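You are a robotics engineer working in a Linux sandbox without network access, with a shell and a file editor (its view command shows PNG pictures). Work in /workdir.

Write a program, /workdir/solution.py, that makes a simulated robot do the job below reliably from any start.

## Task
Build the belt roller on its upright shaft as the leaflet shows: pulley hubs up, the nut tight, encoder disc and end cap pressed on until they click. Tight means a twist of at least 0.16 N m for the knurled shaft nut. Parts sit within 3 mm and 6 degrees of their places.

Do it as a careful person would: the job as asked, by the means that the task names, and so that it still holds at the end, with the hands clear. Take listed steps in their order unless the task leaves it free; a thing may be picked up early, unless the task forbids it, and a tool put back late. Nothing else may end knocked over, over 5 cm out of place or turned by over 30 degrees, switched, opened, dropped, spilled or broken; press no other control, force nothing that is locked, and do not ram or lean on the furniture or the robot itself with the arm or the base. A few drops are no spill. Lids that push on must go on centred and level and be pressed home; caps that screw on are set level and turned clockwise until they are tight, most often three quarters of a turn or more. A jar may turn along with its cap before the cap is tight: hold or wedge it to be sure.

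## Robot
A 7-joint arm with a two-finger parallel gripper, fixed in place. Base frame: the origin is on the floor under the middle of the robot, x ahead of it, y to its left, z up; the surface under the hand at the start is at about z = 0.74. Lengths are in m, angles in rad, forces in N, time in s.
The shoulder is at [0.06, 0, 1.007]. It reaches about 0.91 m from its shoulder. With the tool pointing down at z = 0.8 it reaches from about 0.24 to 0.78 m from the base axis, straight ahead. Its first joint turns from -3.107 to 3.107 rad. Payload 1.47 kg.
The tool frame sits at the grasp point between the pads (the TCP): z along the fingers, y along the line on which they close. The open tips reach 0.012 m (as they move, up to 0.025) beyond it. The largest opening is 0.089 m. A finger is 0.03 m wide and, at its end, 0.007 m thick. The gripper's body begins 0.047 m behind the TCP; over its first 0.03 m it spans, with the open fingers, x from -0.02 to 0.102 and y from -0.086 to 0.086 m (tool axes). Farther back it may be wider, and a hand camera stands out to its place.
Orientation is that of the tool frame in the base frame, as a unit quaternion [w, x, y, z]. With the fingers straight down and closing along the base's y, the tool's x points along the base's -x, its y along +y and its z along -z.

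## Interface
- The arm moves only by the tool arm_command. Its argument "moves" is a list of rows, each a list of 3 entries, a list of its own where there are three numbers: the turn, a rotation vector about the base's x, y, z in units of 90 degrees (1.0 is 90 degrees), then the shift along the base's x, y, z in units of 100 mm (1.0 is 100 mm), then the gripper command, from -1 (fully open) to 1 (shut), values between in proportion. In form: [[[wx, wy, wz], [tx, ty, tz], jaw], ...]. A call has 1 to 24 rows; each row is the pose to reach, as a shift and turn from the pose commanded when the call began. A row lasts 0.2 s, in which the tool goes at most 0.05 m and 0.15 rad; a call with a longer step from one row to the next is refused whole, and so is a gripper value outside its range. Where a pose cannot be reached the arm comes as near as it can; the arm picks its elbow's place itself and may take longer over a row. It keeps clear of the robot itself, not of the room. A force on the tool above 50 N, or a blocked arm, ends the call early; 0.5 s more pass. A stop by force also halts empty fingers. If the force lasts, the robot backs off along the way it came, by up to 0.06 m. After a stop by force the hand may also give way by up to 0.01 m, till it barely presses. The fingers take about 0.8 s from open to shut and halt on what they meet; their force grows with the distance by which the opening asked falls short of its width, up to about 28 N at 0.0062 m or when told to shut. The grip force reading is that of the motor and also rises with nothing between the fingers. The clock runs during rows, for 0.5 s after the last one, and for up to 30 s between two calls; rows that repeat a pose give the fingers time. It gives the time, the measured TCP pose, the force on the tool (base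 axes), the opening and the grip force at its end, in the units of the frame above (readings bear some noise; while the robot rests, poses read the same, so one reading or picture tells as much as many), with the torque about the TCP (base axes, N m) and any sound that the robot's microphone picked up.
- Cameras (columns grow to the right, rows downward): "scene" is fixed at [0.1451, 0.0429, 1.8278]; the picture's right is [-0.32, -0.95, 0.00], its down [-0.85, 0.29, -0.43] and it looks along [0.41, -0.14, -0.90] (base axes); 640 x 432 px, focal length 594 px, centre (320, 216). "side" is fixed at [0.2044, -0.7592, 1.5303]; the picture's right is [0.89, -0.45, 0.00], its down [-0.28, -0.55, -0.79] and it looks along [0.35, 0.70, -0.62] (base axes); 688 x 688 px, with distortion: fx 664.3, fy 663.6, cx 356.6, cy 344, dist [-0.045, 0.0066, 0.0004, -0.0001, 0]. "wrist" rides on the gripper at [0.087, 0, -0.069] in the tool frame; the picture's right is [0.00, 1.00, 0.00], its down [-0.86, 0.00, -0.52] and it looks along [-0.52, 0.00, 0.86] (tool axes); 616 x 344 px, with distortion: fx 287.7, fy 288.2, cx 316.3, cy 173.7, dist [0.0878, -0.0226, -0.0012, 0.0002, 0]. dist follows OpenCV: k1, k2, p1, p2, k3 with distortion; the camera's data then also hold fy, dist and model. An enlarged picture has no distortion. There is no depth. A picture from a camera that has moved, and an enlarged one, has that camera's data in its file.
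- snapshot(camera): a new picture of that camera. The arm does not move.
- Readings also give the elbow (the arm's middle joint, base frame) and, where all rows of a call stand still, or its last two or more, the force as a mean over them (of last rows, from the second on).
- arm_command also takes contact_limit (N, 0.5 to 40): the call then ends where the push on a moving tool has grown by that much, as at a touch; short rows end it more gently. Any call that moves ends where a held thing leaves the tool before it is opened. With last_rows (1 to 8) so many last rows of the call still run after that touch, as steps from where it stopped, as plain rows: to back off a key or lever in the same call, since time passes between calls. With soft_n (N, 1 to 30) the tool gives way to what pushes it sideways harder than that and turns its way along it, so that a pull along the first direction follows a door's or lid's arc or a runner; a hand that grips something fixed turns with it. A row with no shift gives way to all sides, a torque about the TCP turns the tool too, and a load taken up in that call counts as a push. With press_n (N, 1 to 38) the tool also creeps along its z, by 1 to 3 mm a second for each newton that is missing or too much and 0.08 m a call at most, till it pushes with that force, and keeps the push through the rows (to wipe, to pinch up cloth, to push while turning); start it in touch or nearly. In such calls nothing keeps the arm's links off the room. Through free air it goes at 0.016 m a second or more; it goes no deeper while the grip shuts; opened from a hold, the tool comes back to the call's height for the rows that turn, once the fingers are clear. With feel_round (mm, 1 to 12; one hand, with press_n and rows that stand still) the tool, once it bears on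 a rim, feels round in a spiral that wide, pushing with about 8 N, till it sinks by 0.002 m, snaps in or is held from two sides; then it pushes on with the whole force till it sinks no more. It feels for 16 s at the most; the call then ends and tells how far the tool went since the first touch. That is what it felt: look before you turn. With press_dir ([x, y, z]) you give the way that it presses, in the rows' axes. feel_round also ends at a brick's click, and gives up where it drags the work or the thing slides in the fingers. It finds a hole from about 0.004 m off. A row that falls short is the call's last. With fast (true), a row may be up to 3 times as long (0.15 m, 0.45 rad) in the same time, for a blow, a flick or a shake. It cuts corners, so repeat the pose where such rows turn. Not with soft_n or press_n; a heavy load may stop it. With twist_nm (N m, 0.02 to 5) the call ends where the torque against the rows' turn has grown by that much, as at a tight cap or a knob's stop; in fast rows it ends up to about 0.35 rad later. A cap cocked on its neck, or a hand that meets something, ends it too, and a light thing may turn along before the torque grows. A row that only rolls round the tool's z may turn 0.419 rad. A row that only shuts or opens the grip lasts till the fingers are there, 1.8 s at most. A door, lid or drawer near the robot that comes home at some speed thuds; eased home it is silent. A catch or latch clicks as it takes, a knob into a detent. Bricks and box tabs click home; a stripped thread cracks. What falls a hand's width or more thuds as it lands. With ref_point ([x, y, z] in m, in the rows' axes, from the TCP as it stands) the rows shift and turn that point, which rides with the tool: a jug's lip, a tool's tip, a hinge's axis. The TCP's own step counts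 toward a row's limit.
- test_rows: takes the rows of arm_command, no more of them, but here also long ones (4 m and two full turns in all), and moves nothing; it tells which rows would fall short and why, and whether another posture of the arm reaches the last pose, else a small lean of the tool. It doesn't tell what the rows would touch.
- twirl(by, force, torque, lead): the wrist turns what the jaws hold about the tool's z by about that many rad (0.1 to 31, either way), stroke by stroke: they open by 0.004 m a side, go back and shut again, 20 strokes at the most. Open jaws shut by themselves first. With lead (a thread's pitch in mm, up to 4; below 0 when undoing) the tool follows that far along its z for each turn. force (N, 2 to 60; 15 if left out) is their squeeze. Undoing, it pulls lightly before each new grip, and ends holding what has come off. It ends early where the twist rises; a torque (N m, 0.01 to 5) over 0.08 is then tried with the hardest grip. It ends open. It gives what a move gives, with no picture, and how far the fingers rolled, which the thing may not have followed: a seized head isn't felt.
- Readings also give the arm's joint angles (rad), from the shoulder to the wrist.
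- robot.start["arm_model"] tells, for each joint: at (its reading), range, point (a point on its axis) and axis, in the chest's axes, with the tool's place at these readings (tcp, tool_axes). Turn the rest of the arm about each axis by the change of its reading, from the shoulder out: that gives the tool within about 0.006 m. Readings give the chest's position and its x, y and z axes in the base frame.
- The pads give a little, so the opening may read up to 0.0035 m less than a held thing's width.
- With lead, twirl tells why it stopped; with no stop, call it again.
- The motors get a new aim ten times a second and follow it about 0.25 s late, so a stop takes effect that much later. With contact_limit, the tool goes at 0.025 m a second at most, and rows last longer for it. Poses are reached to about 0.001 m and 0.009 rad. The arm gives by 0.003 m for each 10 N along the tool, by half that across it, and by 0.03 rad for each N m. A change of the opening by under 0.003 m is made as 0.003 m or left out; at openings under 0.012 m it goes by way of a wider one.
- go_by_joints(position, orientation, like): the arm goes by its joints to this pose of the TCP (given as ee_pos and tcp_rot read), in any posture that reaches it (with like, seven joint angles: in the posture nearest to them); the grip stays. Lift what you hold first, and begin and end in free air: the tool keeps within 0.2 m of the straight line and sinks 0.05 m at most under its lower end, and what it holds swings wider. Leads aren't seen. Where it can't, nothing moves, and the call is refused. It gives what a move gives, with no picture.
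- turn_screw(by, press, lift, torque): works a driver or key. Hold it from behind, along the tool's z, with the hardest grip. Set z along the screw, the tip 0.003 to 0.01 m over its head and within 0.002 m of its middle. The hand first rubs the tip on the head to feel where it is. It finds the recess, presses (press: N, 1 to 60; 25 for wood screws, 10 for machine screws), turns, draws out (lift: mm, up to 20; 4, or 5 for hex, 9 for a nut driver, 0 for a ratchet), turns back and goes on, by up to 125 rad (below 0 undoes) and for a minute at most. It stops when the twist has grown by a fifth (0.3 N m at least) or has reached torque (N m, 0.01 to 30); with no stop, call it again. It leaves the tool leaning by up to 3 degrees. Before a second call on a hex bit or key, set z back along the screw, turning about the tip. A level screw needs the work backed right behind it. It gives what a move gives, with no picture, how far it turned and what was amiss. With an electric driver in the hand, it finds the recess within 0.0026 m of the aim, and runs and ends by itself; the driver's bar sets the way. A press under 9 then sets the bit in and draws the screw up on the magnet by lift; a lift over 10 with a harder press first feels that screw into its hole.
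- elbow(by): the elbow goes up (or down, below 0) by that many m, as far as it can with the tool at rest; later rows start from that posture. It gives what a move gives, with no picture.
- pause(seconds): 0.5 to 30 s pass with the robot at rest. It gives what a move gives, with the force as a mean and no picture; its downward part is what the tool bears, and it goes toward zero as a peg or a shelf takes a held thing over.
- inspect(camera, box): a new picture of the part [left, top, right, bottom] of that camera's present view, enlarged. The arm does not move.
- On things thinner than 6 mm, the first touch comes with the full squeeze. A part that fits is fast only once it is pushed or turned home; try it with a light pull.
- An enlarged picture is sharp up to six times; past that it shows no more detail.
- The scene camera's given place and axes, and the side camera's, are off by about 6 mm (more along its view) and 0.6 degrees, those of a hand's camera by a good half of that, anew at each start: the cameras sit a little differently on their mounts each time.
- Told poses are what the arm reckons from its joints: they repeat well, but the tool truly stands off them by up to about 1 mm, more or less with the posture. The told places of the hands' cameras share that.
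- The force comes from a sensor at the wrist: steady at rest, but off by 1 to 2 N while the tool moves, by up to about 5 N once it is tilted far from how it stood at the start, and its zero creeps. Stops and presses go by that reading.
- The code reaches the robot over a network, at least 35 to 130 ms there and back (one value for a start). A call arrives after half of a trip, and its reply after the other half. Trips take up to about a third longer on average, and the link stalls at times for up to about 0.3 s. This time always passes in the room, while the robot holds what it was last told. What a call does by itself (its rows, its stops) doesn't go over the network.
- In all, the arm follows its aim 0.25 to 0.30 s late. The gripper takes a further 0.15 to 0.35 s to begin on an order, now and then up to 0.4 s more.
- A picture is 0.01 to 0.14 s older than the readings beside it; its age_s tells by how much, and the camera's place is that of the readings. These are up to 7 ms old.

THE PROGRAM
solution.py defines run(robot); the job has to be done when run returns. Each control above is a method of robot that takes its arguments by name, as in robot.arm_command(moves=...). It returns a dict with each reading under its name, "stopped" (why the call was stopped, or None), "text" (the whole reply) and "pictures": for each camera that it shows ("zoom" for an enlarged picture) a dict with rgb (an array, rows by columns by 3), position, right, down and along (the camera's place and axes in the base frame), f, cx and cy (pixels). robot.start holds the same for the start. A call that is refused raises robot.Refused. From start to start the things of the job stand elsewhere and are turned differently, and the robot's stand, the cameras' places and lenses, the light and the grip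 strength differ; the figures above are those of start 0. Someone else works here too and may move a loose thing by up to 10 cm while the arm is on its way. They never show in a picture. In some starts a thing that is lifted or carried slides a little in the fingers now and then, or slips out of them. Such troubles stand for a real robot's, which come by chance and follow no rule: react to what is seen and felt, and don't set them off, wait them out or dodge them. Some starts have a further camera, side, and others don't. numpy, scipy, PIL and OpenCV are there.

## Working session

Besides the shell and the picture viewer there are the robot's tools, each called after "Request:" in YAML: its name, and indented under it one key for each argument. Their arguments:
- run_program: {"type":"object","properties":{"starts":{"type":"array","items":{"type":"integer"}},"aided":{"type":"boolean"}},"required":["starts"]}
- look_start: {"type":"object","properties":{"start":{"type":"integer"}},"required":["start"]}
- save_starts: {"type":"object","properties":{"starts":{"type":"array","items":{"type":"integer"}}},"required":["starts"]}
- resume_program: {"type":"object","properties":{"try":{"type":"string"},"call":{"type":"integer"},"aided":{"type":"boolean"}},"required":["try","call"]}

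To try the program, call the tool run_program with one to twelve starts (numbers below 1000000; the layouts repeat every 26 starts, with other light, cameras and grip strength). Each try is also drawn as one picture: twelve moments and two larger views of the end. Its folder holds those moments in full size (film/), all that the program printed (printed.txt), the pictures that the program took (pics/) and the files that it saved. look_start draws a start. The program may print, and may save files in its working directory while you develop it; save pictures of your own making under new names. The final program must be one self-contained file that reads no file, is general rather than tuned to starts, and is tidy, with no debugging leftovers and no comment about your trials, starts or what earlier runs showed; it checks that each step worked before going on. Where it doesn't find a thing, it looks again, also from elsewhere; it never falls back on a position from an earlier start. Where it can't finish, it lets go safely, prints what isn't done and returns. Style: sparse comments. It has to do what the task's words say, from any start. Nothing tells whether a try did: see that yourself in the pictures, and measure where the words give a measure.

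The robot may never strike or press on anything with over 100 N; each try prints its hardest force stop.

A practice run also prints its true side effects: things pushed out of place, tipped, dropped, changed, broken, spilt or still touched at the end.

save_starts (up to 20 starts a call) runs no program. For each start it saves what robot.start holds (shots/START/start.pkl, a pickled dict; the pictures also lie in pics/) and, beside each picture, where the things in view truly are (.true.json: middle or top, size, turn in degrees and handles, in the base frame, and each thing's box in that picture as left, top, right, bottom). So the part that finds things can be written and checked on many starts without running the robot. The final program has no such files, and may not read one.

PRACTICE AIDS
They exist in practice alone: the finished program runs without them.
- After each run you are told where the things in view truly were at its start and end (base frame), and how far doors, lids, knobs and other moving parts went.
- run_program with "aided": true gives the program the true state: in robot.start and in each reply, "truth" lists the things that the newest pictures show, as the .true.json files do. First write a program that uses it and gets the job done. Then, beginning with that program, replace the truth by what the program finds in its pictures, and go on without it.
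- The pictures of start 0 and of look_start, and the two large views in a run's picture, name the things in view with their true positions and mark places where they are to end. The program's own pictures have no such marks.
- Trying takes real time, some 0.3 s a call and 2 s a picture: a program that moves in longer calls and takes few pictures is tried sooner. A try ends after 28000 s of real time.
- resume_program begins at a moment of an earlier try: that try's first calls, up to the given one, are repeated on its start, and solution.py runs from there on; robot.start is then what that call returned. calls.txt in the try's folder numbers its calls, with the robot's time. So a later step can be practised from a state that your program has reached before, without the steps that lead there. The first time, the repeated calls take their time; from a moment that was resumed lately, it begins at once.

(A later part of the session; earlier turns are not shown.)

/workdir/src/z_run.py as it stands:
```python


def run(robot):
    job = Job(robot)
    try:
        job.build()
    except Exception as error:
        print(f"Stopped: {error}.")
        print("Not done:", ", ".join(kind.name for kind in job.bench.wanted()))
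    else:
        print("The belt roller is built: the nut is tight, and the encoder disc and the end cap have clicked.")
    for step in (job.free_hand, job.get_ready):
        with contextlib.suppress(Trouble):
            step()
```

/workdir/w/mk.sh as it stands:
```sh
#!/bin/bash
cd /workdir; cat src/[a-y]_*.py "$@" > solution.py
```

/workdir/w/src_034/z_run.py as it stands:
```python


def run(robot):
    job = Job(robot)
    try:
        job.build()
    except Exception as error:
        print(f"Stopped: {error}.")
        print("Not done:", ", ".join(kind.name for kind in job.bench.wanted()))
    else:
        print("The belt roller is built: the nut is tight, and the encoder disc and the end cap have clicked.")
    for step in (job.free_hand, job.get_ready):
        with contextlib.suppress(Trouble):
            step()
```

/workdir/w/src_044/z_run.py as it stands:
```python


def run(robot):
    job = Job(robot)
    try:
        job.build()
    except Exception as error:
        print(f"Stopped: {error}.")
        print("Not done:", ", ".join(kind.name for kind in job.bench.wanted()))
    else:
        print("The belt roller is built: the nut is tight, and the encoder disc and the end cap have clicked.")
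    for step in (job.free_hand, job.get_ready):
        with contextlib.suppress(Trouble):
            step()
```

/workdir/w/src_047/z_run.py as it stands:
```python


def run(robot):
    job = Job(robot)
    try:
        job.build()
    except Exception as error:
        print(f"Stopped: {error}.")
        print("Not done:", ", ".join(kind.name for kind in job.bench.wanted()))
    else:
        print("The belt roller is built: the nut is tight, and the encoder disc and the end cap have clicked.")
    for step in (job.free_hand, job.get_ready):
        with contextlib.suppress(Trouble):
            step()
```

```bash
cd /workdir && cat src/c_vision.py src/d_shapes.py
```

```text
class Camera:
    """The wrist camera. Its error on the mount is a shift and a turn in its own axes."""

    def __init__(self, arm):
        self.arm = arm
        self.lens = arm.robot.snapshot(camera="wrist")["pictures"]["wrist"]
        self.place = arm.rot.T @ (self.lens["position"] - arm.p)
        self.axes = np.array([self.lens[k] for k in ("right", "down", "along")]) @ arm.rot
        self.error = np.zeros(6)

    def window(self, box):
        arm = self.arm
        picture = arm.robot.inspect(camera="wrist", box=[int(b) for b in box])["pictures"]["zoom"]
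        return View(dict(picture, position=arm.p + arm.rot @ self.place), self)

    def look(self, target, half):
        """An enlarged picture that shows at least half a width around the target."""
        lens, (rows, columns) = self.lens, self.lens["rgb"].shape[:2]
        ray = self.axes @ (self.arm.rot.T @ (target - self.arm.p) - self.place) - self.error[:3]
        flat = ray[:2] / ray[2]
        middle = [lens["cx"], lens["cy"]] + lens["f"] * flat * (1 + lens["dist"][0] * flat @ flat)
        size = np.clip(half * lens["f"] / ray[2], rows / 12, rows / 2 - 1) * np.array([columns / rows, 1])
        middle = np.clip(middle, size, [columns, rows] - size)
        return self.window(np.r_[middle - size, middle + size])


class View:
    def __init__(self, picture, camera):
        self.rgb, self.camera = picture["rgb"], camera
        self.f, self.middle = picture["f"], np.array([picture["cx"], picture["cy"]]) - 0.5
        self.told_origin = np.array(picture["position"])
        self.told_axes = np.array([picture[k] for k in ("right", "down", "along")])
        self.fields = {}

    def pose(self, error=None):
        error = self.camera.error if error is None else error
        return self.told_origin + error[:3] @ self.told_axes, turn(error[3:]) @ self.told_axes

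    @property
    def origin(self):
        return self.pose()[0]

    def project(self, points, error=None):
        origin, axes = self.pose(error)
        rays = (points - origin) @ axes.T
        return self.middle + self.f * rays[..., :2] / np.maximum(rays[..., 2:], 1e-3)

    def on_plane(self, pixel, height):
        origin, axes = self.pose()
        ray = np.r_[(np.array(pixel) - self.middle) / self.f, 1] @ axes
        return origin + ray * (height - origin[2]) / ray[2]

    def scale(self, point):
        return self.f / np.linalg.norm(point - self.origin)

    def shows(self, points, border=0.0):
        pixels = self.project(points)
        return np.all((pixels >= border) & (pixels <= np.array(self.rgb.shape[1::-1]) - 1 - border), axis=-1)

    def field(self, blur):
        if not self.fields:
            self.fields[0] = edge_field(self.rgb)
        if blur not in self.fields:
            self.fields[blur] = cv2.GaussianBlur(self.fields[0], (0, 0), blur) * np.float32(np.hypot(1, blur / 1.5))
        return self.fields[blur]


def sample(image, pixels):
    return cv2.remap(image, pixels.astype(np.float32, copy=False), None, cv2.INTER_LINEAR)


def tint(rgb):
    """Red and blue against green, as logarithms, so that shade and exposure drop out."""
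    level = np.log(cv2.GaussianBlur(rgb.astype(np.float32), (0, 0), 1) + 4)
    return level[..., ::2] - level[..., 1:2]


def edge_field(rgb):
    """Strength of crisp edges (0 to 1, whatever the contrast) times the cosine and sine of twice their angle."""
    image = cv2.GaussianBlur(np.sqrt(rgb.astype(np.float32) + 6), (0, 0), 0.8)
    gx, gy = cv2.Scharr(image, -1, 1, 0) / 32, cv2.Scharr(image, -1, 0, 1) / 32
    xx, xy, yy = (gx * gx).mean(2), (gx * gy).mean(2), (gy * gy).mean(2)
    strength = np.sqrt(xx + yy + 1e-9)
    ridge = cv2.morphologyEx(strength, cv2.MORPH_TOPHAT, np.ones((11, 11)))
    floor = max(3 * np.median(strength), 0.06)
    weight = (ridge / strength) ** 2 / (cv2.dilate(ridge, np.ones((5, 5))) ** 2 + floor ** 2)
    return np.dstack([xx - yy, 2 * xy]) * weight[..., None]


def ring(radius, height, spacing=0.002):
    angles = np.linspace(0, 2 * np.pi, max(int(2 * np.pi * radius / spacing), 12), endpoint=False)
    c, s = np.cos(angles), np.sin(angles)
    return np.c_[radius * c, radius * s, np.full_like(c, height)], np.c_[-s, c, 0 * c]


def line(a, b, spacing=0.002):
    a, b = np.array(a, float), np.array(b, float)
    count = max(int(np.linalg.norm(b - a) / spacing), 1)
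    return a + np.outer((np.arange(count) + 0.5) / count, b - a), np.tile(unit(b - a), (count, 1))


def joined(pieces):
    return tuple(np.concatenate(column) for column in zip(*pieces))


class Turned:
    """A solid of revolution about z, from its section and the circles that show on it (radius, height in mm)."""

    def __init__(self, section, circles, centre):
        self.section = (np.array(section, float) - [0, centre]) * MM
        self.circles = (np.array(circles, float) - [0, centre]) * MM
        self.low = self.section[:, 1].min()
        cells = np.round((self.section - [0, self.low]) * 1e4).astype(np.int32)
        solid = cv2.fillPoly(np.zeros(cells.max(0)[::-1] + 2, np.uint8), [cells], 1)
        self.solid = cv2.erode(solid, np.ones((5, 5)), borderType=cv2.BORDER_REPLICATE) > 0
        self.solid[:3] = False
        self.rings = joined(ring(r, z) for r, z in self.circles)
        self.walls = [(a[0], a[1], b[1]) for a, b in zip(self.section, self.section[1:])
                      if a[0] == b[0] and b[1] - a[1] > 1.5 * MM]

    def unhidden(self, points, eye):
        steps = points[:, None] + unit(eye - points)[:, None] * np.arange(0.5, 30, 0.8)[:, None] * MM
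        row = np.clip(((steps[..., 2] - self.low) * 1e4).astype(int), 0, self.solid.shape[0] - 1)
        column = np.minimum((np.hypot(steps[..., 0], steps[..., 1]) * 1e4).astype(int), self.solid.shape[1] - 1)
        return ~self.solid[row, column].any(1)

    def edges(self, eye):
        pieces = [self.rings]
        for radius, low, high in self.walls:
            aside = np.arccos(min(radius / max(np.hypot(eye[0], eye[1]), 1e-6), 1))
            for sign in (-1, 1):
                foot = radius * heading(np.arctan2(eye[1], eye[0]) + sign * aside)
                pieces.append(line(foot + low * UP, foot + high * UP))
        points, tangents = joined(pieces)
        keep = self.unhidden(points, eye)
        return points[keep], tangents[keep]


class Drawn:
    """A flat-lying thing whose edges show from above."""

    def __init__(self, pieces):
        self.all_edges = joined(pieces)

    def edges(self, eye):
        return self.all_edges


def corners(x, y, half_x, half_y, height):
    return np.array([[1, 1, 1], [-1, 1, 1], [-1, -1, 1], [1, -1, 1]]) * [half_x, half_y, height] + [x, y, 0]


def sides(outline):
    return [line(a, b, 0.004) for a, b in zip(outline, np.roll(outline, 1, 0))]


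def edge_terms(shape, p, rot, view):
    """Pixels of the shape's edges, their doubled angles (all slants weighing alike), their motion and normals."""
    origin, axes = view.pose()
    points, tangents = shape.edges(rot.T @ (origin - p))
    arms = points @ rot.T
    rays = (p + arms - origin) @ axes.T
    flat = rays[:, :2] / rays[:, 2:]
    pixels = view.middle + view.f * flat
    by_shift = (axes[:2] - flat[:, :, None] * axes[2]) * (view.f / rays[:, 2])[:, None, None]
    along = np.einsum("nij,nj->ni", by_shift, tangents @ rot.T)
    normals = unit(along[:, ::-1] * [1, -1] + 1e-9)
    doubled = np.c_[normals[:, 0] ** 2 - normals[:, 1] ** 2, 2 * normals[:, 0] * normals[:, 1]]
    slant = (np.arctan2(doubled[:, 1], doubled[:, 0]) * 3 / np.pi + 6).astype(int) % 6
    weights = 1 / (np.bincount(slant)[slant] + len(slant) / 24)
    doubled *= (weights / weights.mean())[:, None]
    motion = np.concatenate([by_shift, np.cross(arms[:, None], by_shift)], axis=2)
    keep = np.all((pixels > 1) & (pixels < np.array(view.rgb.shape[1::-1]) - 2), axis=1)
    return pixels[keep], doubled[keep], motion[keep], normals[keep]


def edge_score(shape, p, rot, views, blur=0):
    total = count = 0
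    for view in views:
        pixels, doubled, _, _ = edge_terms(shape, p, rot, view)
        if len(pixels):
            total += np.sum(sample(view.field(blur), pixels[None])[0] * doubled)
            count += len(pixels)
    return total / max(count, 30)


def fit(shape, p, rot, views, freedom, blurs):
    """Moves a shape onto the edges in the views. Rows of freedom are the largest steps (shift, turn) to try."""
    noise = np.random.default_rng(0)
    for blur in blurs:
        terms = [(view, *edge_terms(shape, p, rot, view)) for view in views]
        terms = [term for term in terms if len(term[1])]
        if not terms:
            break
        across = np.concatenate([np.einsum("ni,nij->nj", term[4], term[3]) for term in terms]) @ freedom.T
        stiffness = across.T @ across / len(across) / max(blur, 0.5) ** 2 + np.eye(len(freedom))
        spread = np.linalg.inv(np.linalg.cholesky(stiffness)) @ freedom
        best = np.zeros(6)
        for size in (0.8, 0.5, 0.25):
            draws = noise.normal(size=(30, len(freedom))) @ spread * size
            trials = best + np.vstack([np.zeros(6), draws, -draws])
            scores = 0
            for view, pixels, doubled, motion, _ in terms:
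                moved = pixels + (trials @ motion.reshape(-1, 6).T).reshape(len(trials), -1, 2)
                scores = scores + sample(view.field(blur), moved).reshape(len(trials), -1) @ doubled.ravel()
            best = np.average(trials[np.argsort(-scores)[:5]], axis=0, weights=[5, 4, 3, 2, 1])
        p, rot = p + best[:3], turn(best[3:]) @ rot
    return p, rot, edge_score(shape, p, rot, views)


def seek(shape, p, rot, view, reach):
    """Slides a shape across the line of sight to where its edges fit best: that place and its score."""
    pixels, doubled, _, _ = edge_terms(shape, p, rot, view)
    if not len(pixels):
        return p, 0.0
    step = reach * view.scale(p) / 12
    shifts = np.dstack(np.mgrid[-12:13, -12:13]).reshape(-1, 2) * step
    grid = pixels[::2].astype(np.float32) + shifts[:, None].astype(np.float32)
    responses = sample(view.field(max(round(step), 1)), grid).reshape(len(shifts), -1)
    scores = responses @ doubled[::2].ravel().astype(np.float32) / max(len(pixels) / 2, 15)
    origin, axes = view.pose()
    return p + shifts[scores.argmax()] @ axes[:2] * ((p - origin) @ axes[2]) / view.f, scores.max()


def leeway(shifts=(), turns=()):
    return np.array([np.r_[s, 0, 0, 0] for s in shifts] + [np.r_[0, 0, 0, t] for t in turns])


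@dataclass(eq=False)
class Kind:
    """A kind of part, with its origin at half height. Bands are the walls that can be gripped: radius, from, to."""
    name: str
    colour: str
    radius: float
    height: float
    shape: Turned
    bands: np.ndarray
    two_faced: bool


def part_kind(name, colour, section, circles, bands, two_faced=False):
    radius, height = np.max(section, axis=0)
    if two_faced:
        circles = circles + [(r, height - z) for r, z in circles]
    return Kind(name, colour, radius * MM, height * MM, Turned(section, circles, height / 2),
                (np.array(bands) - [0, height / 2, height / 2]) * MM, two_faced)


def sleeve(name, colour, radius, height, circles=()):
    section = [(7, 0), (radius - 0.4, 0), (radius, 0.4), (radius, height - 0.4), (radius - 0.4, height), (7, height),
               (6.3, height - 0.7), (6.3, 0.7)]
    circles = [(6.3, 0.7), (7, 0), (radius - 0.4, 0), (radius, 0.4), *circles]
    return part_kind(name, colour, section, circles, [(radius, 0.5, height - 0.5)], True)


BEARING = sleeve("bearing", "red", 14, 8, [(8.8, 0), (12, 0)])
SHORT = sleeve("short spacer", "dark", 9.5, 10)
LONG = sleeve("long spacer", "blue", 10.5, 22)
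NUT = part_kind(
    "nut", "yellow",
    [(7, 0), (8.6, 0), (9, 0.4), (9, 3), (14.5, 3), (15, 3.5), (15, 12.4), (14.5, 13), (7.1, 13), (6.3, 12.2),
     (6.3, 0.7)],
    [(6.3, 0.7), (7, 0), (8.6, 0), (9, 3), (14.5, 3), (15, 3.4), (15, 12.4), (14.5, 13), (7.1, 13), (6.3, 12.2),
     (6.3, 2.2)],
    [(15, 3.5, 12.4)])
PULLEY = part_kind(
    "pulley", "plain",
    [(7, 0), (16.6, 0), (17, 0.4), (17, 2), (14, 4), (14, 5), (17, 7), (17, 8.6), (16.6, 9), (10.5, 9),
     (10.5, 15.6), (10.1, 16), (7, 16), (6.3, 15.3), (6.3, 0.7)],
    [(6.3, 0.7), (7, 0), (16.6, 0), (17, 2), (17, 7), (16.6, 9), (10.5, 9), (10.5, 15.6), (10.1, 16), (7, 16),
     (6.3, 15.3)],
    [(17, 0.4, 8.6), (10.5, 9, 15.5)])
DISC = part_kind(
    "encoder disc", "dark",
    [(4.6, 0), (20, 0), (20, 2.6), (19.6, 3), (8, 3), (8, 11.6), (7.6, 12), (4.6, 12), (4, 11.3), (4, 0.7)],
    [(4, 0.7), (20, 0), (19.6, 3), (14.9, 3), (7.6, 12), (4, 11.3)] + [(8, 3), (4.6, 12)] * 2,
    [(20, 0, 3), (8, 3, 11.5)])
CAP = part_kind("end cap", "yellow", [(4, 0), (8, 0), (8, 12.3), (5, 15), (0, 15), (0, 12), (4, 12)],
                [(4, 0), (8, 0), (8, 12.3), (5, 15)], [(8, 0, 12.3)])

ORDER = [BEARING, SHORT, PULLEY, PULLEY, PULLEY, LONG, PULLEY, PULLEY, PULLEY, SHORT, BEARING, NUT, DISC, CAP]
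SHAFT_LENGTH = 0.2253
SHAFT_SEAT = 0.034
HANGS = {NUT: 0.0268, DISC: 0.021, CAP: 0.0083}
SHAFT_TIP = Turned([(0, -30), (6, -30), (6, -24.4), (5, -22.4), (4, -22.4), (4, -1.3), (3, 0), (0, 0)],
                   [(3, 0)] * 3 + [(4, -1.3), (5, -22.4)], 0)


class Fixture:
    """A slab with studs (x, y, radius, top) and blocks (x, y, half x, half y, top) on it, in mm from the bench."""

    def __init__(self, half, top, studs, blocks=(), label=None):
        self.half, self.top = np.array(half) * MM, top * MM
        self.label = label and corners(*np.array(label) * MM)
        self.solids = [(corners(0, 0, *self.half, self.top), 0.0)]
        self.solids += [(corners(*np.array(block) * MM), 0.0) for block in blocks]
        outlines, rings = [side for outline, _ in self.solids[:2] for side in sides(outline)], []
        for x, y, radius, height in np.array(studs) * MM:
            self.solids.append((np.array([[x, y, height]]), radius))
            points, tangents = ring(radius, height)
            rings.append((points + [x, y, 0], tangents))
        self.shape, self.studs = Drawn(outlines + rings), Drawn(rings)


PLATE = Fixture((40, 60), 10, [(x, y, r, z) for x in (-27, 27) for y in (-47, 47)
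                               for r, z in ((5.85, 10.8), (4.4, 13.1), (2, 16))] + [(0, 0, 9, 33.8)],
                [(0, 0, 18, 26, 28), (-21, -17, 4, 5, 24)])
BOARDS = [Fixture((75, half), 8, [(x, y, 5, 14) for x in (-22, 40) for y in (-step, 0, step)],
                  label=(-66, 0, 6, 46, 8)) for half, step in ((100, 64), (95, 60))]


@dataclass(eq=False)
class Thing:
    kind: object
    p: np.ndarray
    rot: np.ndarray
    score: float = 0.0

    @property
    def axis(self):
        return self.rot[:, 2]

    def placed(self, points):
        return self.p + points @ self.rot.T

    def lowest(self):
        points = self.placed(self.kind.shape.rings[0])
        return points[points[:, 2].argmin()]


def poses_of(kind, spot, level):
    """Ways in which a part may rest near a spot: upright, leaning, on its side and upside down."""
    tilts = [(0, 1), (15, 8), (30, 12), (46, 16), (90, 24)] + [(140, 12), (160, 8), (180, 1)] * (not kind.two_faced)
    for tilt, count in tilts:
        for k in range(count // 2 if tilt == 90 and kind.two_faced else count):
            rot = turn(heading(2 * np.pi * k / count) * np.radians(tilt))
            yield Thing(kind, np.r_[spot[:2], level - (kind.shape.rings[0] @ rot[2]).min()], rot)


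def refit(part, view, shift, tilt):
    blurs = [round(blur * MM * view.scale(part.p)) for blur in (0.7, 0.5, 0.3, 0.15, 0, 0)]
    freedom = leeway(shift * np.eye(3), tilt * part.rot.T[:2])
    return Thing(part.kind, *fit(part.kind.shape, part.p, part.rot, [view], freedom, blurs))


def stripe_score(part, view):
    """The encoder disc has 36 stripes on its hub side. Where they show, they speak for or against its pose."""
    if part.kind is not DISC:
        return 0.0
    shade = sample(view.rgb, view.project(part.placed(ring(0.017, -0.003, 0.0005)[0]))[None])[0, :, 1]
    striped = np.linalg.norm(np.fft.rfft(shade)[31:42]) > 0.07 * shade.sum()
    return 0.1 * striped * np.sign(part.axis @ (view.origin - part.p))


def triangulated(fits, views):
    """Joins fits made in single views; the arm's reckoning differs a little from one to the next."""
    trust = [max(one.score, 0.01) ** 2 for one in fits]
    rays = [unit(one.p - view.origin) for one, view in zip(fits, views)]
    across = [np.eye(3) - 0.98 * np.outer(ray, ray) for ray in rays]
    p = np.linalg.solve(np.average(across, 0, trust), np.average([a @ one.p for a, one in zip(across, fits)], 0, trust))
    misses = [np.linalg.norm(a @ (one.p - p)) for a, one in zip(across, fits)]
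    score = np.mean(sorted(one.score * np.exp(-(miss / 0.004) ** 2) for one, miss in zip(fits, misses))[-2:])
    return Thing(fits[0].kind, p, frame_on(unit(np.average([one.axis for one in fits], 0, trust))), score)
```

```bash
cd /workdir && w/mk.sh src/z_run.py && awk 'length>120{print FILENAME": "FNR": "length}' solution.py; python -m pyflakes solution.py 2>&1 | head; export OMP_NUM_THREADS=1; (timeout 550 env P=044_,035_ python w/bench.py s 2>&1 | tail -20)
```

```text
python3.13: No module named pyflakes
149/0 pose pulley [0.615 0.029 0.751] 0.47 tilt 153 true 27 z 0.755
149/0 pose pulley [0.681 0.312 0.756] 0.44 tilt 180 true 0 z 0.756
149/0 pose short spacer [0.671 0.164 0.745] 0.38 tilt 0 true 43 z 0.75
152/0 doubt short spacer [0.718 0.069 0.745] 0.34 True
153/0 doubt short spacer [ 0.569 -0.384  0.749] 0.27 True
153/0 pose short spacer [ 0.733 -0.361  0.747] 0.38 tilt 17 true 0 z 0.745
152/0 doubt pulley [0.657 0.155 0.754] 0.34 True
167/0 doubt long spacer [ 0.55  -0.232  0.751] 0.34 True
8 lines
bearing n24 0.50/0.52/0.59/0.66; cpu n12 18.96/21.33/27.12/34.32; encoder disc n12 0.41/0.42/0.46/0.48; end cap n12 0.63/0.64/0.68/0.78; err n12 0.00/0.00/0.01/0.02; false n12 0.28/0.33/0.35/0.45; long spacer n12 0.34/0.57/0.62/0.68; nut n12 0.57/0.57/0.60/0.68; pulley n72 0.34/0.44/0.52/0.57; short spacer n24 0.27/0.36/0.42/0.54
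```

```bash
cd /workdir && export OMP_NUM_THREADS=1; (timeout 560 env P=044_,035_ python w/bench.py c 2>&1 | tail -20)
```

```text
152 pulley [0.833 0.447 0.748] 0.59 tilt 0 colour True true None
152 long spacer [ 0.54  -0.023  0.751] 0.63 tilt 0 colour True true None
152 long spacer [ 0.541 -0.022  0.751] 0.62 tilt 0 colour True true None
153 long spacer [0.497 0.044 0.751] 0.64 tilt 0 colour True true None
153 long spacer [0.497 0.044 0.751] 0.65 tilt 0 colour True true None
153 nut [ 0.604 -0.127  0.749] 0.51 tilt 26 colour True true None
174 bearing [ 0.579 -0.197  0.744] 0.58 tilt 0 colour True true None
174 bearing [ 0.578 -0.198  0.744] 0.58 tilt 0 colour True true None
150 pulley [0.883 0.307 0.748] 0.61 tilt 0 colour True true None
150 pulley [0.882 0.307 0.748] 0.61 tilt 0 colour True true None
152 pulley [0.779 0.284 0.748] 0.60 tilt 0 colour True true None
152 pulley [0.779 0.284 0.748] 0.60 tilt 0 colour True true None
155 pulley [ 0.581 -0.117  0.749] 0.63 tilt 172 colour True true None
155 pulley [ 0.581 -0.117  0.748] 0.63 tilt 172 colour True true None
155 pulley [ 0.52  -0.111  0.747] 0.67 tilt 180 colour True true None
155 pulley [ 0.52  -0.111  0.747] 0.68 tilt 180 colour True true None
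155 pulley [ 0.561 -0.089  0.747] 0.65 tilt 0 colour True true None
155 pulley [ 0.561 -0.089  0.747] 0.63 tilt 0 colour True true None
21 lines
bearing n44 0.54/0.55/0.57/0.60; cpu n207 0.20/0.23/0.45/0.54; encoder disc n5 0.56/0.56/0.60/0.63; end cap n4 0.78/0.79/0.80/0.82; err n12 0.00/0.00/0.01/0.02; long spacer n12 0.42/0.46/0.63/0.66; nut n7 0.46/0.46/0.48/0.51; pulley n93 0.43/0.54/0.61/0.66; short spacer n21 0.40/0.48/0.56/0.59
```

```bash
cd /workdir && export OMP_NUM_THREADS=1; (timeout 560 python w/sim.py runs/044_start152 runs/044_start154 > /tmp/s1.txt 2>&1 &  timeout 560 python w/sim.py runs/044_start155 runs/044_start167 > /tmp/s2.txt 2>&1; wait); cat /tmp/s1.txt /tmp/s2.txt; tail -15 solution.py
```

```text
runs/044_start152 14 [('pulley', 25)]
   bea:45/59 sho:38/50 pul:38/63 pul:38/47 pul:0/65 lon:0/45 pul:0/27 pul:0/11 pul:20/0 sho:-10/0 bea:-10/0 nut:0/0 enc:0/0 NOWAY-pick end:10/0 | moves 262 bad 0 near 0.075 q2 2.5 swings 3 t 49
runs/044_start154 14 []
   bea:45/59 sho:38/51 pul:38/63 pul:38/47 pul:0/66 lon:0/45 pul:0/28 pul:0/12 pul:10/0 sho:-10/0 bea:38/0 nut:0/0 enc:0/0 end:20/0 | moves 258 bad 0 near 0.067 q2 2.7 swings 4 t 48
runs/044_start155 14 [('short spacer', 39)]
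   bea:45/59 sho:38/50 pul:38/63 pul:38/47 pul:0/65 lon:0/45 pul:0/27 pul:0/11 pul:0/0 sho:38/0 bea:0/0 nut:0/0 enc:-10/0 end:0/0 | moves 258 bad 0 near 0.078 q2 2.2 swings 1 t 51
runs/044_start167 14 [('pulley', 25), ('long spacer', 95)]
   bea:45/59 sho:38/51 pul:38/64 pul:38/48 pul:0/66 lon:60/0 pul:0/28 pul:0/12 pul:53/0 sho:0/0 bea:-10/0 nut:0/0 enc:0/0 end:0/0 | moves 271 bad 0 near 0.075 q2 2.8 swings 2 t 55
            self.bench.stack.append(kind)


def run(robot):
    job = Job(robot)
    try:
        job.build()
    except Exception as error:
        print(f"Stopped: {error}.")
        print("Not done:", ", ".join(kind.name for kind in job.bench.wanted()))
    else:
        print("The belt roller is built: the nut is tight, and the encoder disc and the end cap have clicked.")
    for step in (job.free_hand, job.get_ready):
        with contextlib.suppress(Trouble):
            step()
```

Request:
run_program:
  starts: [175,176,177,178,179,180]

```text
start 175: the program ran to its end; ended at 1291 s after 778 calls; force stops 0; side effects: none; picture: runs/051_start175/film.png
truly, at the start (base frame, m): ball bearing middle [0.593, -0.292, 0.744], turned -174.0 degrees; short spacer middle [0.671, 0.163, 0.75], turned 83.0 degrees; belt pulley middle [0.46, 0.399, 0.748], turned 24.0 degrees; belt pulley middle [0.682, 0.311, 0.756], turned 22.0 degrees; belt pulley middle [0.836, 0.36, 0.748], turned 86.0 degrees; long spacer middle [0.504, -0.113, 0.751], turned -54.0 degrees; belt pulley middle [0.616, 0.027, 0.755], turned -91.0 degrees; belt pulley middle [0.526, 0.061, 0.748], turned 43.0 degrees; belt pulley middle [0.773, 0.366, 0.748], turned 128.0 degrees; short spacer middle [0.544, 0.132, 0.745], turned -89.0 degrees; ball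 bearing middle [0.454, 0.149, 0.744], turned -114.0 degrees; knurled shaft nut middle [0.557, -0.104, 0.748], turned -137.0 degrees; encoder disc middle [0.513, 0.298, 0.746], turned -46.0 degrees; shaft end cap middle [0.499, 0.206, 0.747], turned -23.0 degrees
truly, at the end (base frame, m): ball bearing middle [0.635, 0.095, 0.778], turned 113.0 degrees; short spacer middle [0.635, 0.095, 0.914], turned -166.0 degrees; belt pulley middle [0.635, 0.095, 0.831], turned 1.0 degrees; belt pulley middle [0.635, 0.095, 0.869], turned -9.0 degrees; belt pulley middle [0.635, 0.095, 0.8], turned -5.0 degrees; long spacer middle [0.635, 0.095, 0.85], turned -34.0 degrees; belt pulley middle [0.635, 0.095, 0.901], turned -171.0 degrees; belt pulley middle [0.635, 0.095, 0.885], turned 65.0 degrees; belt pulley middle [0.635, 0.095, 0.816], turned 85.0 degrees; short spacer middle [0.635, 0.095, 0.787], turned 155.0 degrees; ball bearing middle [0.635, 0.095, 0.923], turned -118.0 degrees; knurled shaft nut middle [0.635, 0.095, 0.935], turned -108.0 degrees; encoder disc middle [0.635, 0.095, 0.949], turned -66.0 degrees; shaft end cap middle [0.635, 0.095, 0.963], turned -47.0 degrees; spacer board middle [0.645, -0.115, 0.747], turned -90.0 degrees
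Trying again: stopped in row 6: the held thing left the tool; the commanded pose is now the measured one
Trying again: stopped in row 4: the held thing left the tool; the commanded pose is now the measured one
The belt roller is built: the nut is tight, and the encoder disc and the end cap have clicked.

start 176: the program ran to its end; ended at 1242 s after 710 calls; force stops 0; side effects: none; picture: runs/051_start176/film.png
truly, at the start (base frame, m): ball bearing middle [0.487, -0.097, 0.744], turned -145.0 degrees; short spacer middle [0.521, 0.013, 0.745], turned -6.0 degrees; belt pulley middle [0.498, 0.283, 0.748], turned -9.0 degrees; belt pulley middle [0.582, 0.179, 0.756], turned 156.0 degrees; belt pulley middle [0.783, 0.089, 0.748], turned 134.0 degrees; long spacer middle [0.668, -0.137, 0.759], turned -22.0 degrees; belt pulley middle [0.583, 0.113, 0.756], turned -24.0 degrees; belt pulley middle [0.642, 0.176, 0.756], turned -53.0 degrees; belt pulley middle [0.823, 0.27, 0.748], turned -63.0 degrees; short spacer middle [0.549, -0.343, 0.745], turned 81.0 degrees; ball bearing middle [0.74, -0.08, 0.744], turned 149.0 degrees; knurled shaft nut middle [0.484, -0.164, 0.746], turned 32.0 degrees; encoder disc middle [0.583, 0.004, 0.746], turned -76.0 degrees; shaft end cap middle [0.663, -0.397, 0.747], turned -81.0 degrees
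truly, at the end (base frame, m): ball bearing middle [0.685, -0.005, 0.778], turned -144.0 degrees; short spacer middle [0.685, -0.005, 0.914], turned -7.0 degrees; belt pulley middle [0.685, -0.005, 0.885], turned -47.0 degrees; belt pulley middle [0.685, -0.005, 0.816], turned 52.0 degrees; belt pulley middle [0.685, -0.005, 0.901], turned -152.0 degrees; long spacer middle [0.685, -0.005, 0.85], turned -8.0 degrees; belt pulley middle [0.685, -0.005, 0.869], turned -54.0 degrees; belt pulley middle [0.685, -0.005, 0.832], turned -68.0 degrees; belt pulley middle [0.685, -0.005, 0.8], turned -128.0 degrees; short spacer middle [0.685, -0.005, 0.787], turned 106.0 degrees; ball bearing middle [0.685, -0.005, 0.923], turned 149.0 degrees; knurled shaft nut middle [0.685, -0.005, 0.935], turned 35.0 degrees; encoder disc middle [0.685, -0.005, 0.949], turned -108.0 degrees; shaft end cap middle [0.685, -0.005, 0.963], turned -36.0 degrees; pulley board middle [0.636, 0.197, 0.747], turned -91.0 degrees
Trying again: stopped in row 4: the held thing left the tool; the commanded pose is now the measured one
The belt roller is built: the nut is tight, and the encoder disc and the end cap have clicked.

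start 177: the program ran to its end; ended at 1159 s after 667 calls; force stops 0; side effects: none; picture: runs/051_start177/film.png
truly, at the start (base frame, m): ball bearing middle [0.62, -0.37, 0.744], turned 122.0 degrees; short spacer middle [0.734, -0.053, 0.745], turned 157.0 degrees; belt pulley middle [0.528, 0.317, 0.748], turned -121.0 degrees; belt pulley middle [0.646, 0.383, 0.748], turned -41.0 degrees; belt pulley middle [0.767, 0.378, 0.748], turned -94.0 degrees; long spacer middle [0.665, -0.011, 0.761], turned -178.0 degrees; belt pulley middle [0.522, 0.082, 0.748], turned 47.0 degrees; belt pulley middle [0.818, 0.217, 0.748], turned 40.0 degrees; belt pulley middle [0.684, 0.173, 0.756], turned 79.0 degrees; short spacer middle [0.44, -0.015, 0.745], turned 13.0 degrees; ball bearing middle [0.48, -0.253, 0.744], turned 84.0 degrees; knurled shaft nut middle [0.734, 0.023, 0.746], turned -86.0 degrees; encoder disc middle [0.865, 0.292, 0.746], turned -4.0 degrees; shaft end cap middle [0.51, 0.021, 0.747], turned 39.0 degrees
truly, at the end (base frame, m): ball bearing middle [0.635, -0.005, 0.923], turned 151.0 degrees; short spacer middle [0.635, -0.005, 0.914], turned -128.0 degrees; belt pulley middle [0.635, -0.005, 0.885], turned -152.0 degrees; belt pulley middle [0.635, -0.005, 0.869], turned -79.0 degrees; belt pulley middle [0.635, -0.005, 0.8], turned -160.0 degrees; long spacer middle [0.635, -0.005, 0.85], turned 176.0 degrees; belt pulley middle [0.635, -0.005, 0.901], turned 31.0 degrees; belt pulley middle [0.635, -0.005, 0.816], turned -69.0 degrees; belt pulley middle [0.635, -0.005, 0.831], turned 68.0 degrees; short spacer middle [0.635, -0.005, 0.787], turned -89.0 degrees; ball bearing middle [0.635, -0.005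, 0.778], turned 108.0 degrees; knurled shaft nut middle [0.635, -0.005, 0.935], turned -99.0 degrees; encoder disc middle [0.635, -0.005, 0.949], turned -66.0 degrees; shaft end cap middle [0.635, -0.005, 0.963], turned 23.0 degrees; pulley board middle [0.656, 0.196, 0.747], turned -92.0 degrees
The belt roller is built: the nut is tight, and the encoder disc and the end cap have clicked.

start 178: the program ran to its end; ended at 1086 s after 651 calls; force stops 0; side effects: none; picture: runs/051_start178/film.png
truly, at the start (base frame, m): ball bearing middle [0.755, 0.113, 0.744], turned 147.0 degrees; short spacer middle [0.716, 0.068, 0.745], turned 5.0 degrees; belt pulley middle [0.422, 0.12, 0.748], turned 49.0 degrees; belt pulley middle [0.581, 0.247, 0.756], turned -117.0 degrees; belt pulley middle [0.484, 0.22, 0.748], turned -164.0 degrees; long spacer middle [0.487, -0.073, 0.751], turned -17.0 degrees; belt pulley middle [0.657, 0.154, 0.754], turned -161.0 degrees; belt pulley middle [0.792, 0.376, 0.748], turned 54.0 degrees; belt pulley middle [0.558, 0.096, 0.748], turned -80.0 degrees; short spacer middle [0.593, -0.154, 0.753], turned -43.0 degrees; ball bearing middle [0.524, -0.007, 0.744], turned 75.0 degrees; knurled shaft nut middle [0.558, -0.283, 0.746], turned -138.0 degrees; encoder disc middle [0.455, 0.004, 0.746], turned 59.0 degrees; shaft end cap middle [0.729, -0.016, 0.747], turned -94.0 degrees
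truly, at the end (base frame, m): ball bearing middle [0.635, 0.045, 0.923], turned 76.0 degrees; short spacer middle [0.635, 0.045, 0.914], turned -5.0 degrees; belt pulley middle [0.635, 0.045, 0.869], turned 37.0 degrees; belt pulley middle [0.635, 0.045, 0.885], turned -143.0 degrees; belt pulley middle [0.635, 0.045, 0.831], turned 172.0 degrees; long spacer middle [0.635, 0.045, 0.85], turned 1.0 degrees; belt pulley middle [0.635, 0.045, 0.901], turned -140.0 degrees; belt pulley middle [0.635, 0.045, 0.8], turned -41.0 degrees; belt pulley middle [0.635, 0.045, 0.816], turned -97.0 degrees; short spacer middle [0.635, 0.045, 0.787], turned -44.0 degrees; ball bearing middle [0.635, 0.045, 0.778], turned -17.0 degrees; knurled shaft nut middle [0.635, 0.045, 0.935], turned -126.0 degrees; encoder disc middle [0.635, 0.045, 0.949], turned 63.0 degrees; shaft end cap middle [0.635, 0.045, 0.963], turned -119.0 degrees; spacer board middle [0.661, -0.142, 0.747], turned -89.0 degrees
The belt roller is built: the nut is tight, and the encoder disc and the end cap have clicked.

start 179: the program ran to its end; ended at 1250 s after 740 calls; force stops 0; side effects: none; picture: runs/051_start179/film.png
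truly, at the start (base frame, m): ball bearing middle [0.441, -0.271, 0.744], turned 69.0 degrees; short spacer middle [0.569, -0.383, 0.749], turned 176.0 degrees; belt pulley middle [0.545, 0.188, 0.748], turned 97.0 degrees; belt pulley middle [0.546, -0.099, 0.748], turned -65.0 degrees; belt pulley middle [0.462, 0.256, 0.748], turned 179.0 degrees; long spacer middle [0.551, -0.036, 0.751], turned 157.0 degrees; belt pulley middle [0.495, 0.105, 0.748], turned 99.0 degrees; belt pulley middle [0.555, 0.025, 0.748], turned 174.0 degrees; belt pulley middle [0.714, 0.007, 0.748], turned 52.0 degrees; short spacer middle [0.733, -0.36, 0.745], turned -74.0 degrees; ball bearing middle [0.401, -0.14, 0.744], turned 157.0 degrees; knurled shaft nut middle [0.698, -0.421, 0.746], turned -51.0 degrees; encoder disc middle [0.491, -0.037, 0.746], turned 97.0 degrees; shaft end cap middle [0.477, -0.221, 0.747], turned 32.0 degrees
truly, at the end (base frame, m): ball bearing middle [0.635, -0.055, 0.778], turned -12.0 degrees; short spacer middle [0.635, -0.055, 0.914], turned -80.0 degrees; belt pulley middle [0.635, -0.055, 0.8], turned 40.0 degrees; belt pulley middle [0.635, -0.055, 0.816], turned -80.0 degrees; belt pulley middle [0.635, -0.055, 0.885], turned 143.0 degrees; long spacer middle [0.635, -0.055, 0.85], turned 131.0 degrees; belt pulley middle [0.635, -0.055, 0.869], turned 71.0 degrees; belt pulley middle [0.635, -0.055, 0.901], turned 168.0 degrees; belt pulley middle [0.635, -0.055, 0.831], turned 41.0 degrees; short spacer middle [0.635, -0.055, 0.787], turned -83.0 degrees; ball bearing middle [0.635, -0.055, 0.923], turned 166.0 degrees; knurled shaft nut middle [0.635, -0.055, 0.935], turned -11.0 degrees; encoder disc middle [0.635, -0.055,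 0.949], turned 94.0 degrees; shaft end cap middle [0.635, -0.055, 0.963], turned 57.0 degrees; pulley board middle [0.645, 0.16, 0.747], turned -90.0 degrees
Trying again: the fingers did not shut on the pulley as planned
The belt roller is built: the nut is tight, and the encoder disc and the end cap have clicked.

start 180: the program ran to its end; ended at 1152 s after 698 calls; force stops 0; side effects: none; picture: runs/051_start180/film.png
truly, at the start (base frame, m): ball bearing middle [0.652, 0.022, 0.744], turned -40.0 degrees; short spacer middle [0.586, 0.018, 0.745], turned -3.0 degrees; belt pulley middle [0.783, 0.211, 0.748], turned 126.0 degrees; belt pulley middle [0.789, 0.053, 0.748], turned 154.0 degrees; belt pulley middle [0.464, -0.059, 0.748], turned 169.0 degrees; long spacer middle [0.515, -0.291, 0.751], turned 14.0 degrees; belt pulley middle [0.589, 0.311, 0.748], turned -133.0 degrees; belt pulley middle [0.476, 0.072, 0.748], turned 87.0 degrees; belt pulley middle [0.525, -0.04, 0.748], turned 40.0 degrees; short spacer middle [0.728, -0.025, 0.745], turned 84.0 degrees; ball bearing middle [0.535, -0.446, 0.744], turned -38.0 degrees; knurled shaft nut middle [0.554, -0.137, 0.746], turned -115.0 degrees; encoder disc middle [0.484, -0.15, 0.746], turned 159.0 degrees; shaft end cap middle [0.7, -0.447, 0.747], turned 6.0 degrees
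truly, at the end (base frame, m): ball bearing middle [0.635, -0.055, 0.923], turned -16.0 degrees; short spacer middle [0.635, -0.055, 0.787], turned 91.0 degrees; belt pulley middle [0.635, -0.055, 0.816], turned 9.0 degrees; belt pulley middle [0.635, -0.055, 0.901], turned 133.0 degrees; belt pulley middle [0.635, -0.055, 0.885], turned -172.0 degrees; long spacer middle [0.635, -0.055, 0.85], turned 40.0 degrees; belt pulley middle [0.635, -0.055, 0.831], turned -173.0 degrees; belt pulley middle [0.635, -0.055, 0.869], turned 72.0 degrees; belt pulley middle [0.635, -0.055, 0.8], turned 8.0 degrees; short spacer middle [0.635, -0.055, 0.914], turned 79.0 degrees; ball bearing middle [0.635, -0.055, 0.778], turned -21.0 degrees; knurled shaft nut middle [0.635, -0.055, 0.935], turned -104.0 degrees; encoder disc middle [0.635, -0.055, 0.949], turned -174.0 degrees; shaft end cap middle [0.635, -0.055, 0.963], turned -15.0 degrees; pulley board middle [0.645, 0.16, 0.747], turned -90.0 degrees
Trying again: the encoder disc is not where it was seen
The belt roller is built: the nut is tight, and the encoder disc and the end cap have clicked.
```

```bash
cd /workdir && cp solution.py w/final_051.py && ls runs/051_start175 runs/051_start175/film && ls runs/051_start175/pics | tail -5 && python -c "
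from PIL import Image; print(Image.open('runs/051_start175/film.png').size)"; tail -30 runs/051_start175/calls.txt | cut -c1-220; cat runs/051_start175/printed.txt | tail
```

```text
runs/051_start175:
calls.txt
film
film.png
pics
printed.txt
solution.py

runs/051_start175/film:
00_0s.png
01_35s.png
02_75s.png
03_148s.png
04_208s.png
05_291s.png
06_402s.png
07_555s.png
08_766s.png
09_907s.png
10_1109s.png
11_1291s.png
800_zoom.png
805_zoom.json
805_zoom.png
820_zoom.json
820_zoom.png
(1280, 1000)
749 1250.1 s inspect
750 1251.2 s arm_command
751 1252.3 s arm_command
752 1253.3 s arm_command
753 1254.3 s arm_command
754 1255.4 s pause
755 1256.4 s arm_command
756 1257.9 s arm_command
757 1259.3 s arm_command
758 1260.7 s arm_command
759 1262.2 s arm_command
760 1263.8 s arm_command
761 1265.0 s arm_command
762 1266.8 s arm_command
763 1268.9 s arm_command
764 1268.9 s inspect
765 1270.8 s arm_command
766 1272.5 s arm_command
767 1273.6 s arm_command
768 1274.6 s arm_command
769 1275.6 s arm_command
770 1276.6 s arm_command
771 1278.1 s arm_command
772 1280.5 s arm_command
773 1283.0 s arm_command
774 1285.4 s arm_command
775 1286.4 s arm_command
776 1288.5 s arm_command
777 1289.5 s arm_command
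778 1290.9 s go_by_joints
Trying again: stopped in row 6: the held thing left the tool; the commanded pose is now the measured one
Trying again: stopped in row 4: the held thing left the tool; the commanded pose is now the measured one
The belt roller is built: the nut is tight, and the encoder disc and the end cap have clicked.
```

View /workdir/runs/051_start175/film.png

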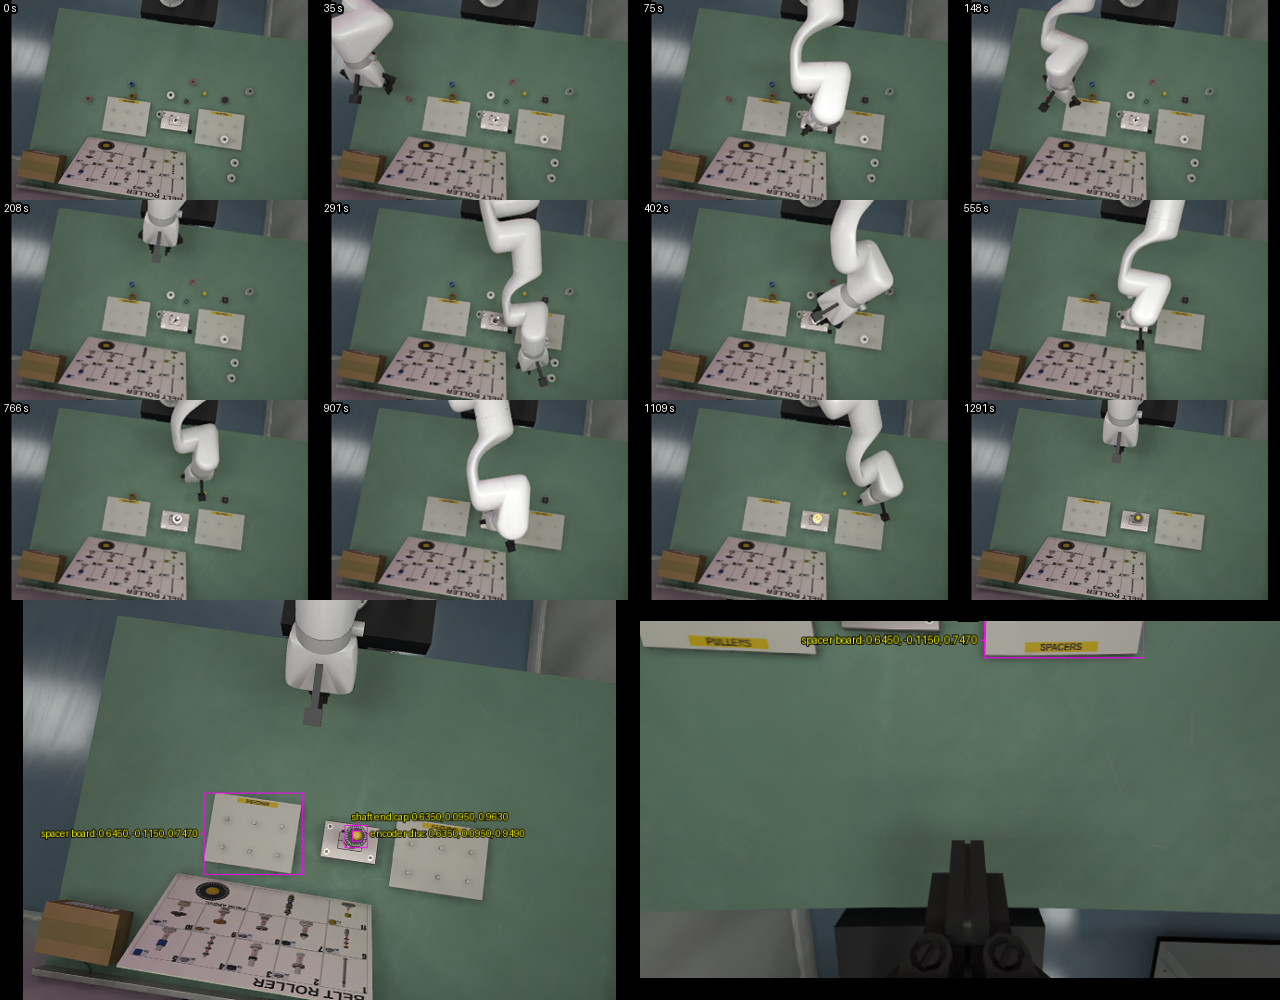

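```bash
cd /workdir && cat runs/051_start175/pics/820_zoom.json; ls runs/051_start175/pics | wc -l; grep -c twirl runs/051_start*/calls.txt
```

```text
{"position": [0.6395, 0.174, 1.1913], "right": [0.165, -0.9863, -0.0015], "down": [-0.9473, -0.1589, 0.2779], "along": [-0.2744, -0.0444, -0.9606], "f": 1288.8, "cx": -140.8, "cy": 431.7, "age_s": 0.022}316
runs/051_start175/calls.txt:3
runs/051_start176/calls.txt:3
runs/051_start177/calls.txt:3
runs/051_start178/calls.txt:3
runs/051_start179/calls.txt:3
runs/051_start180/calls.txt:3
```

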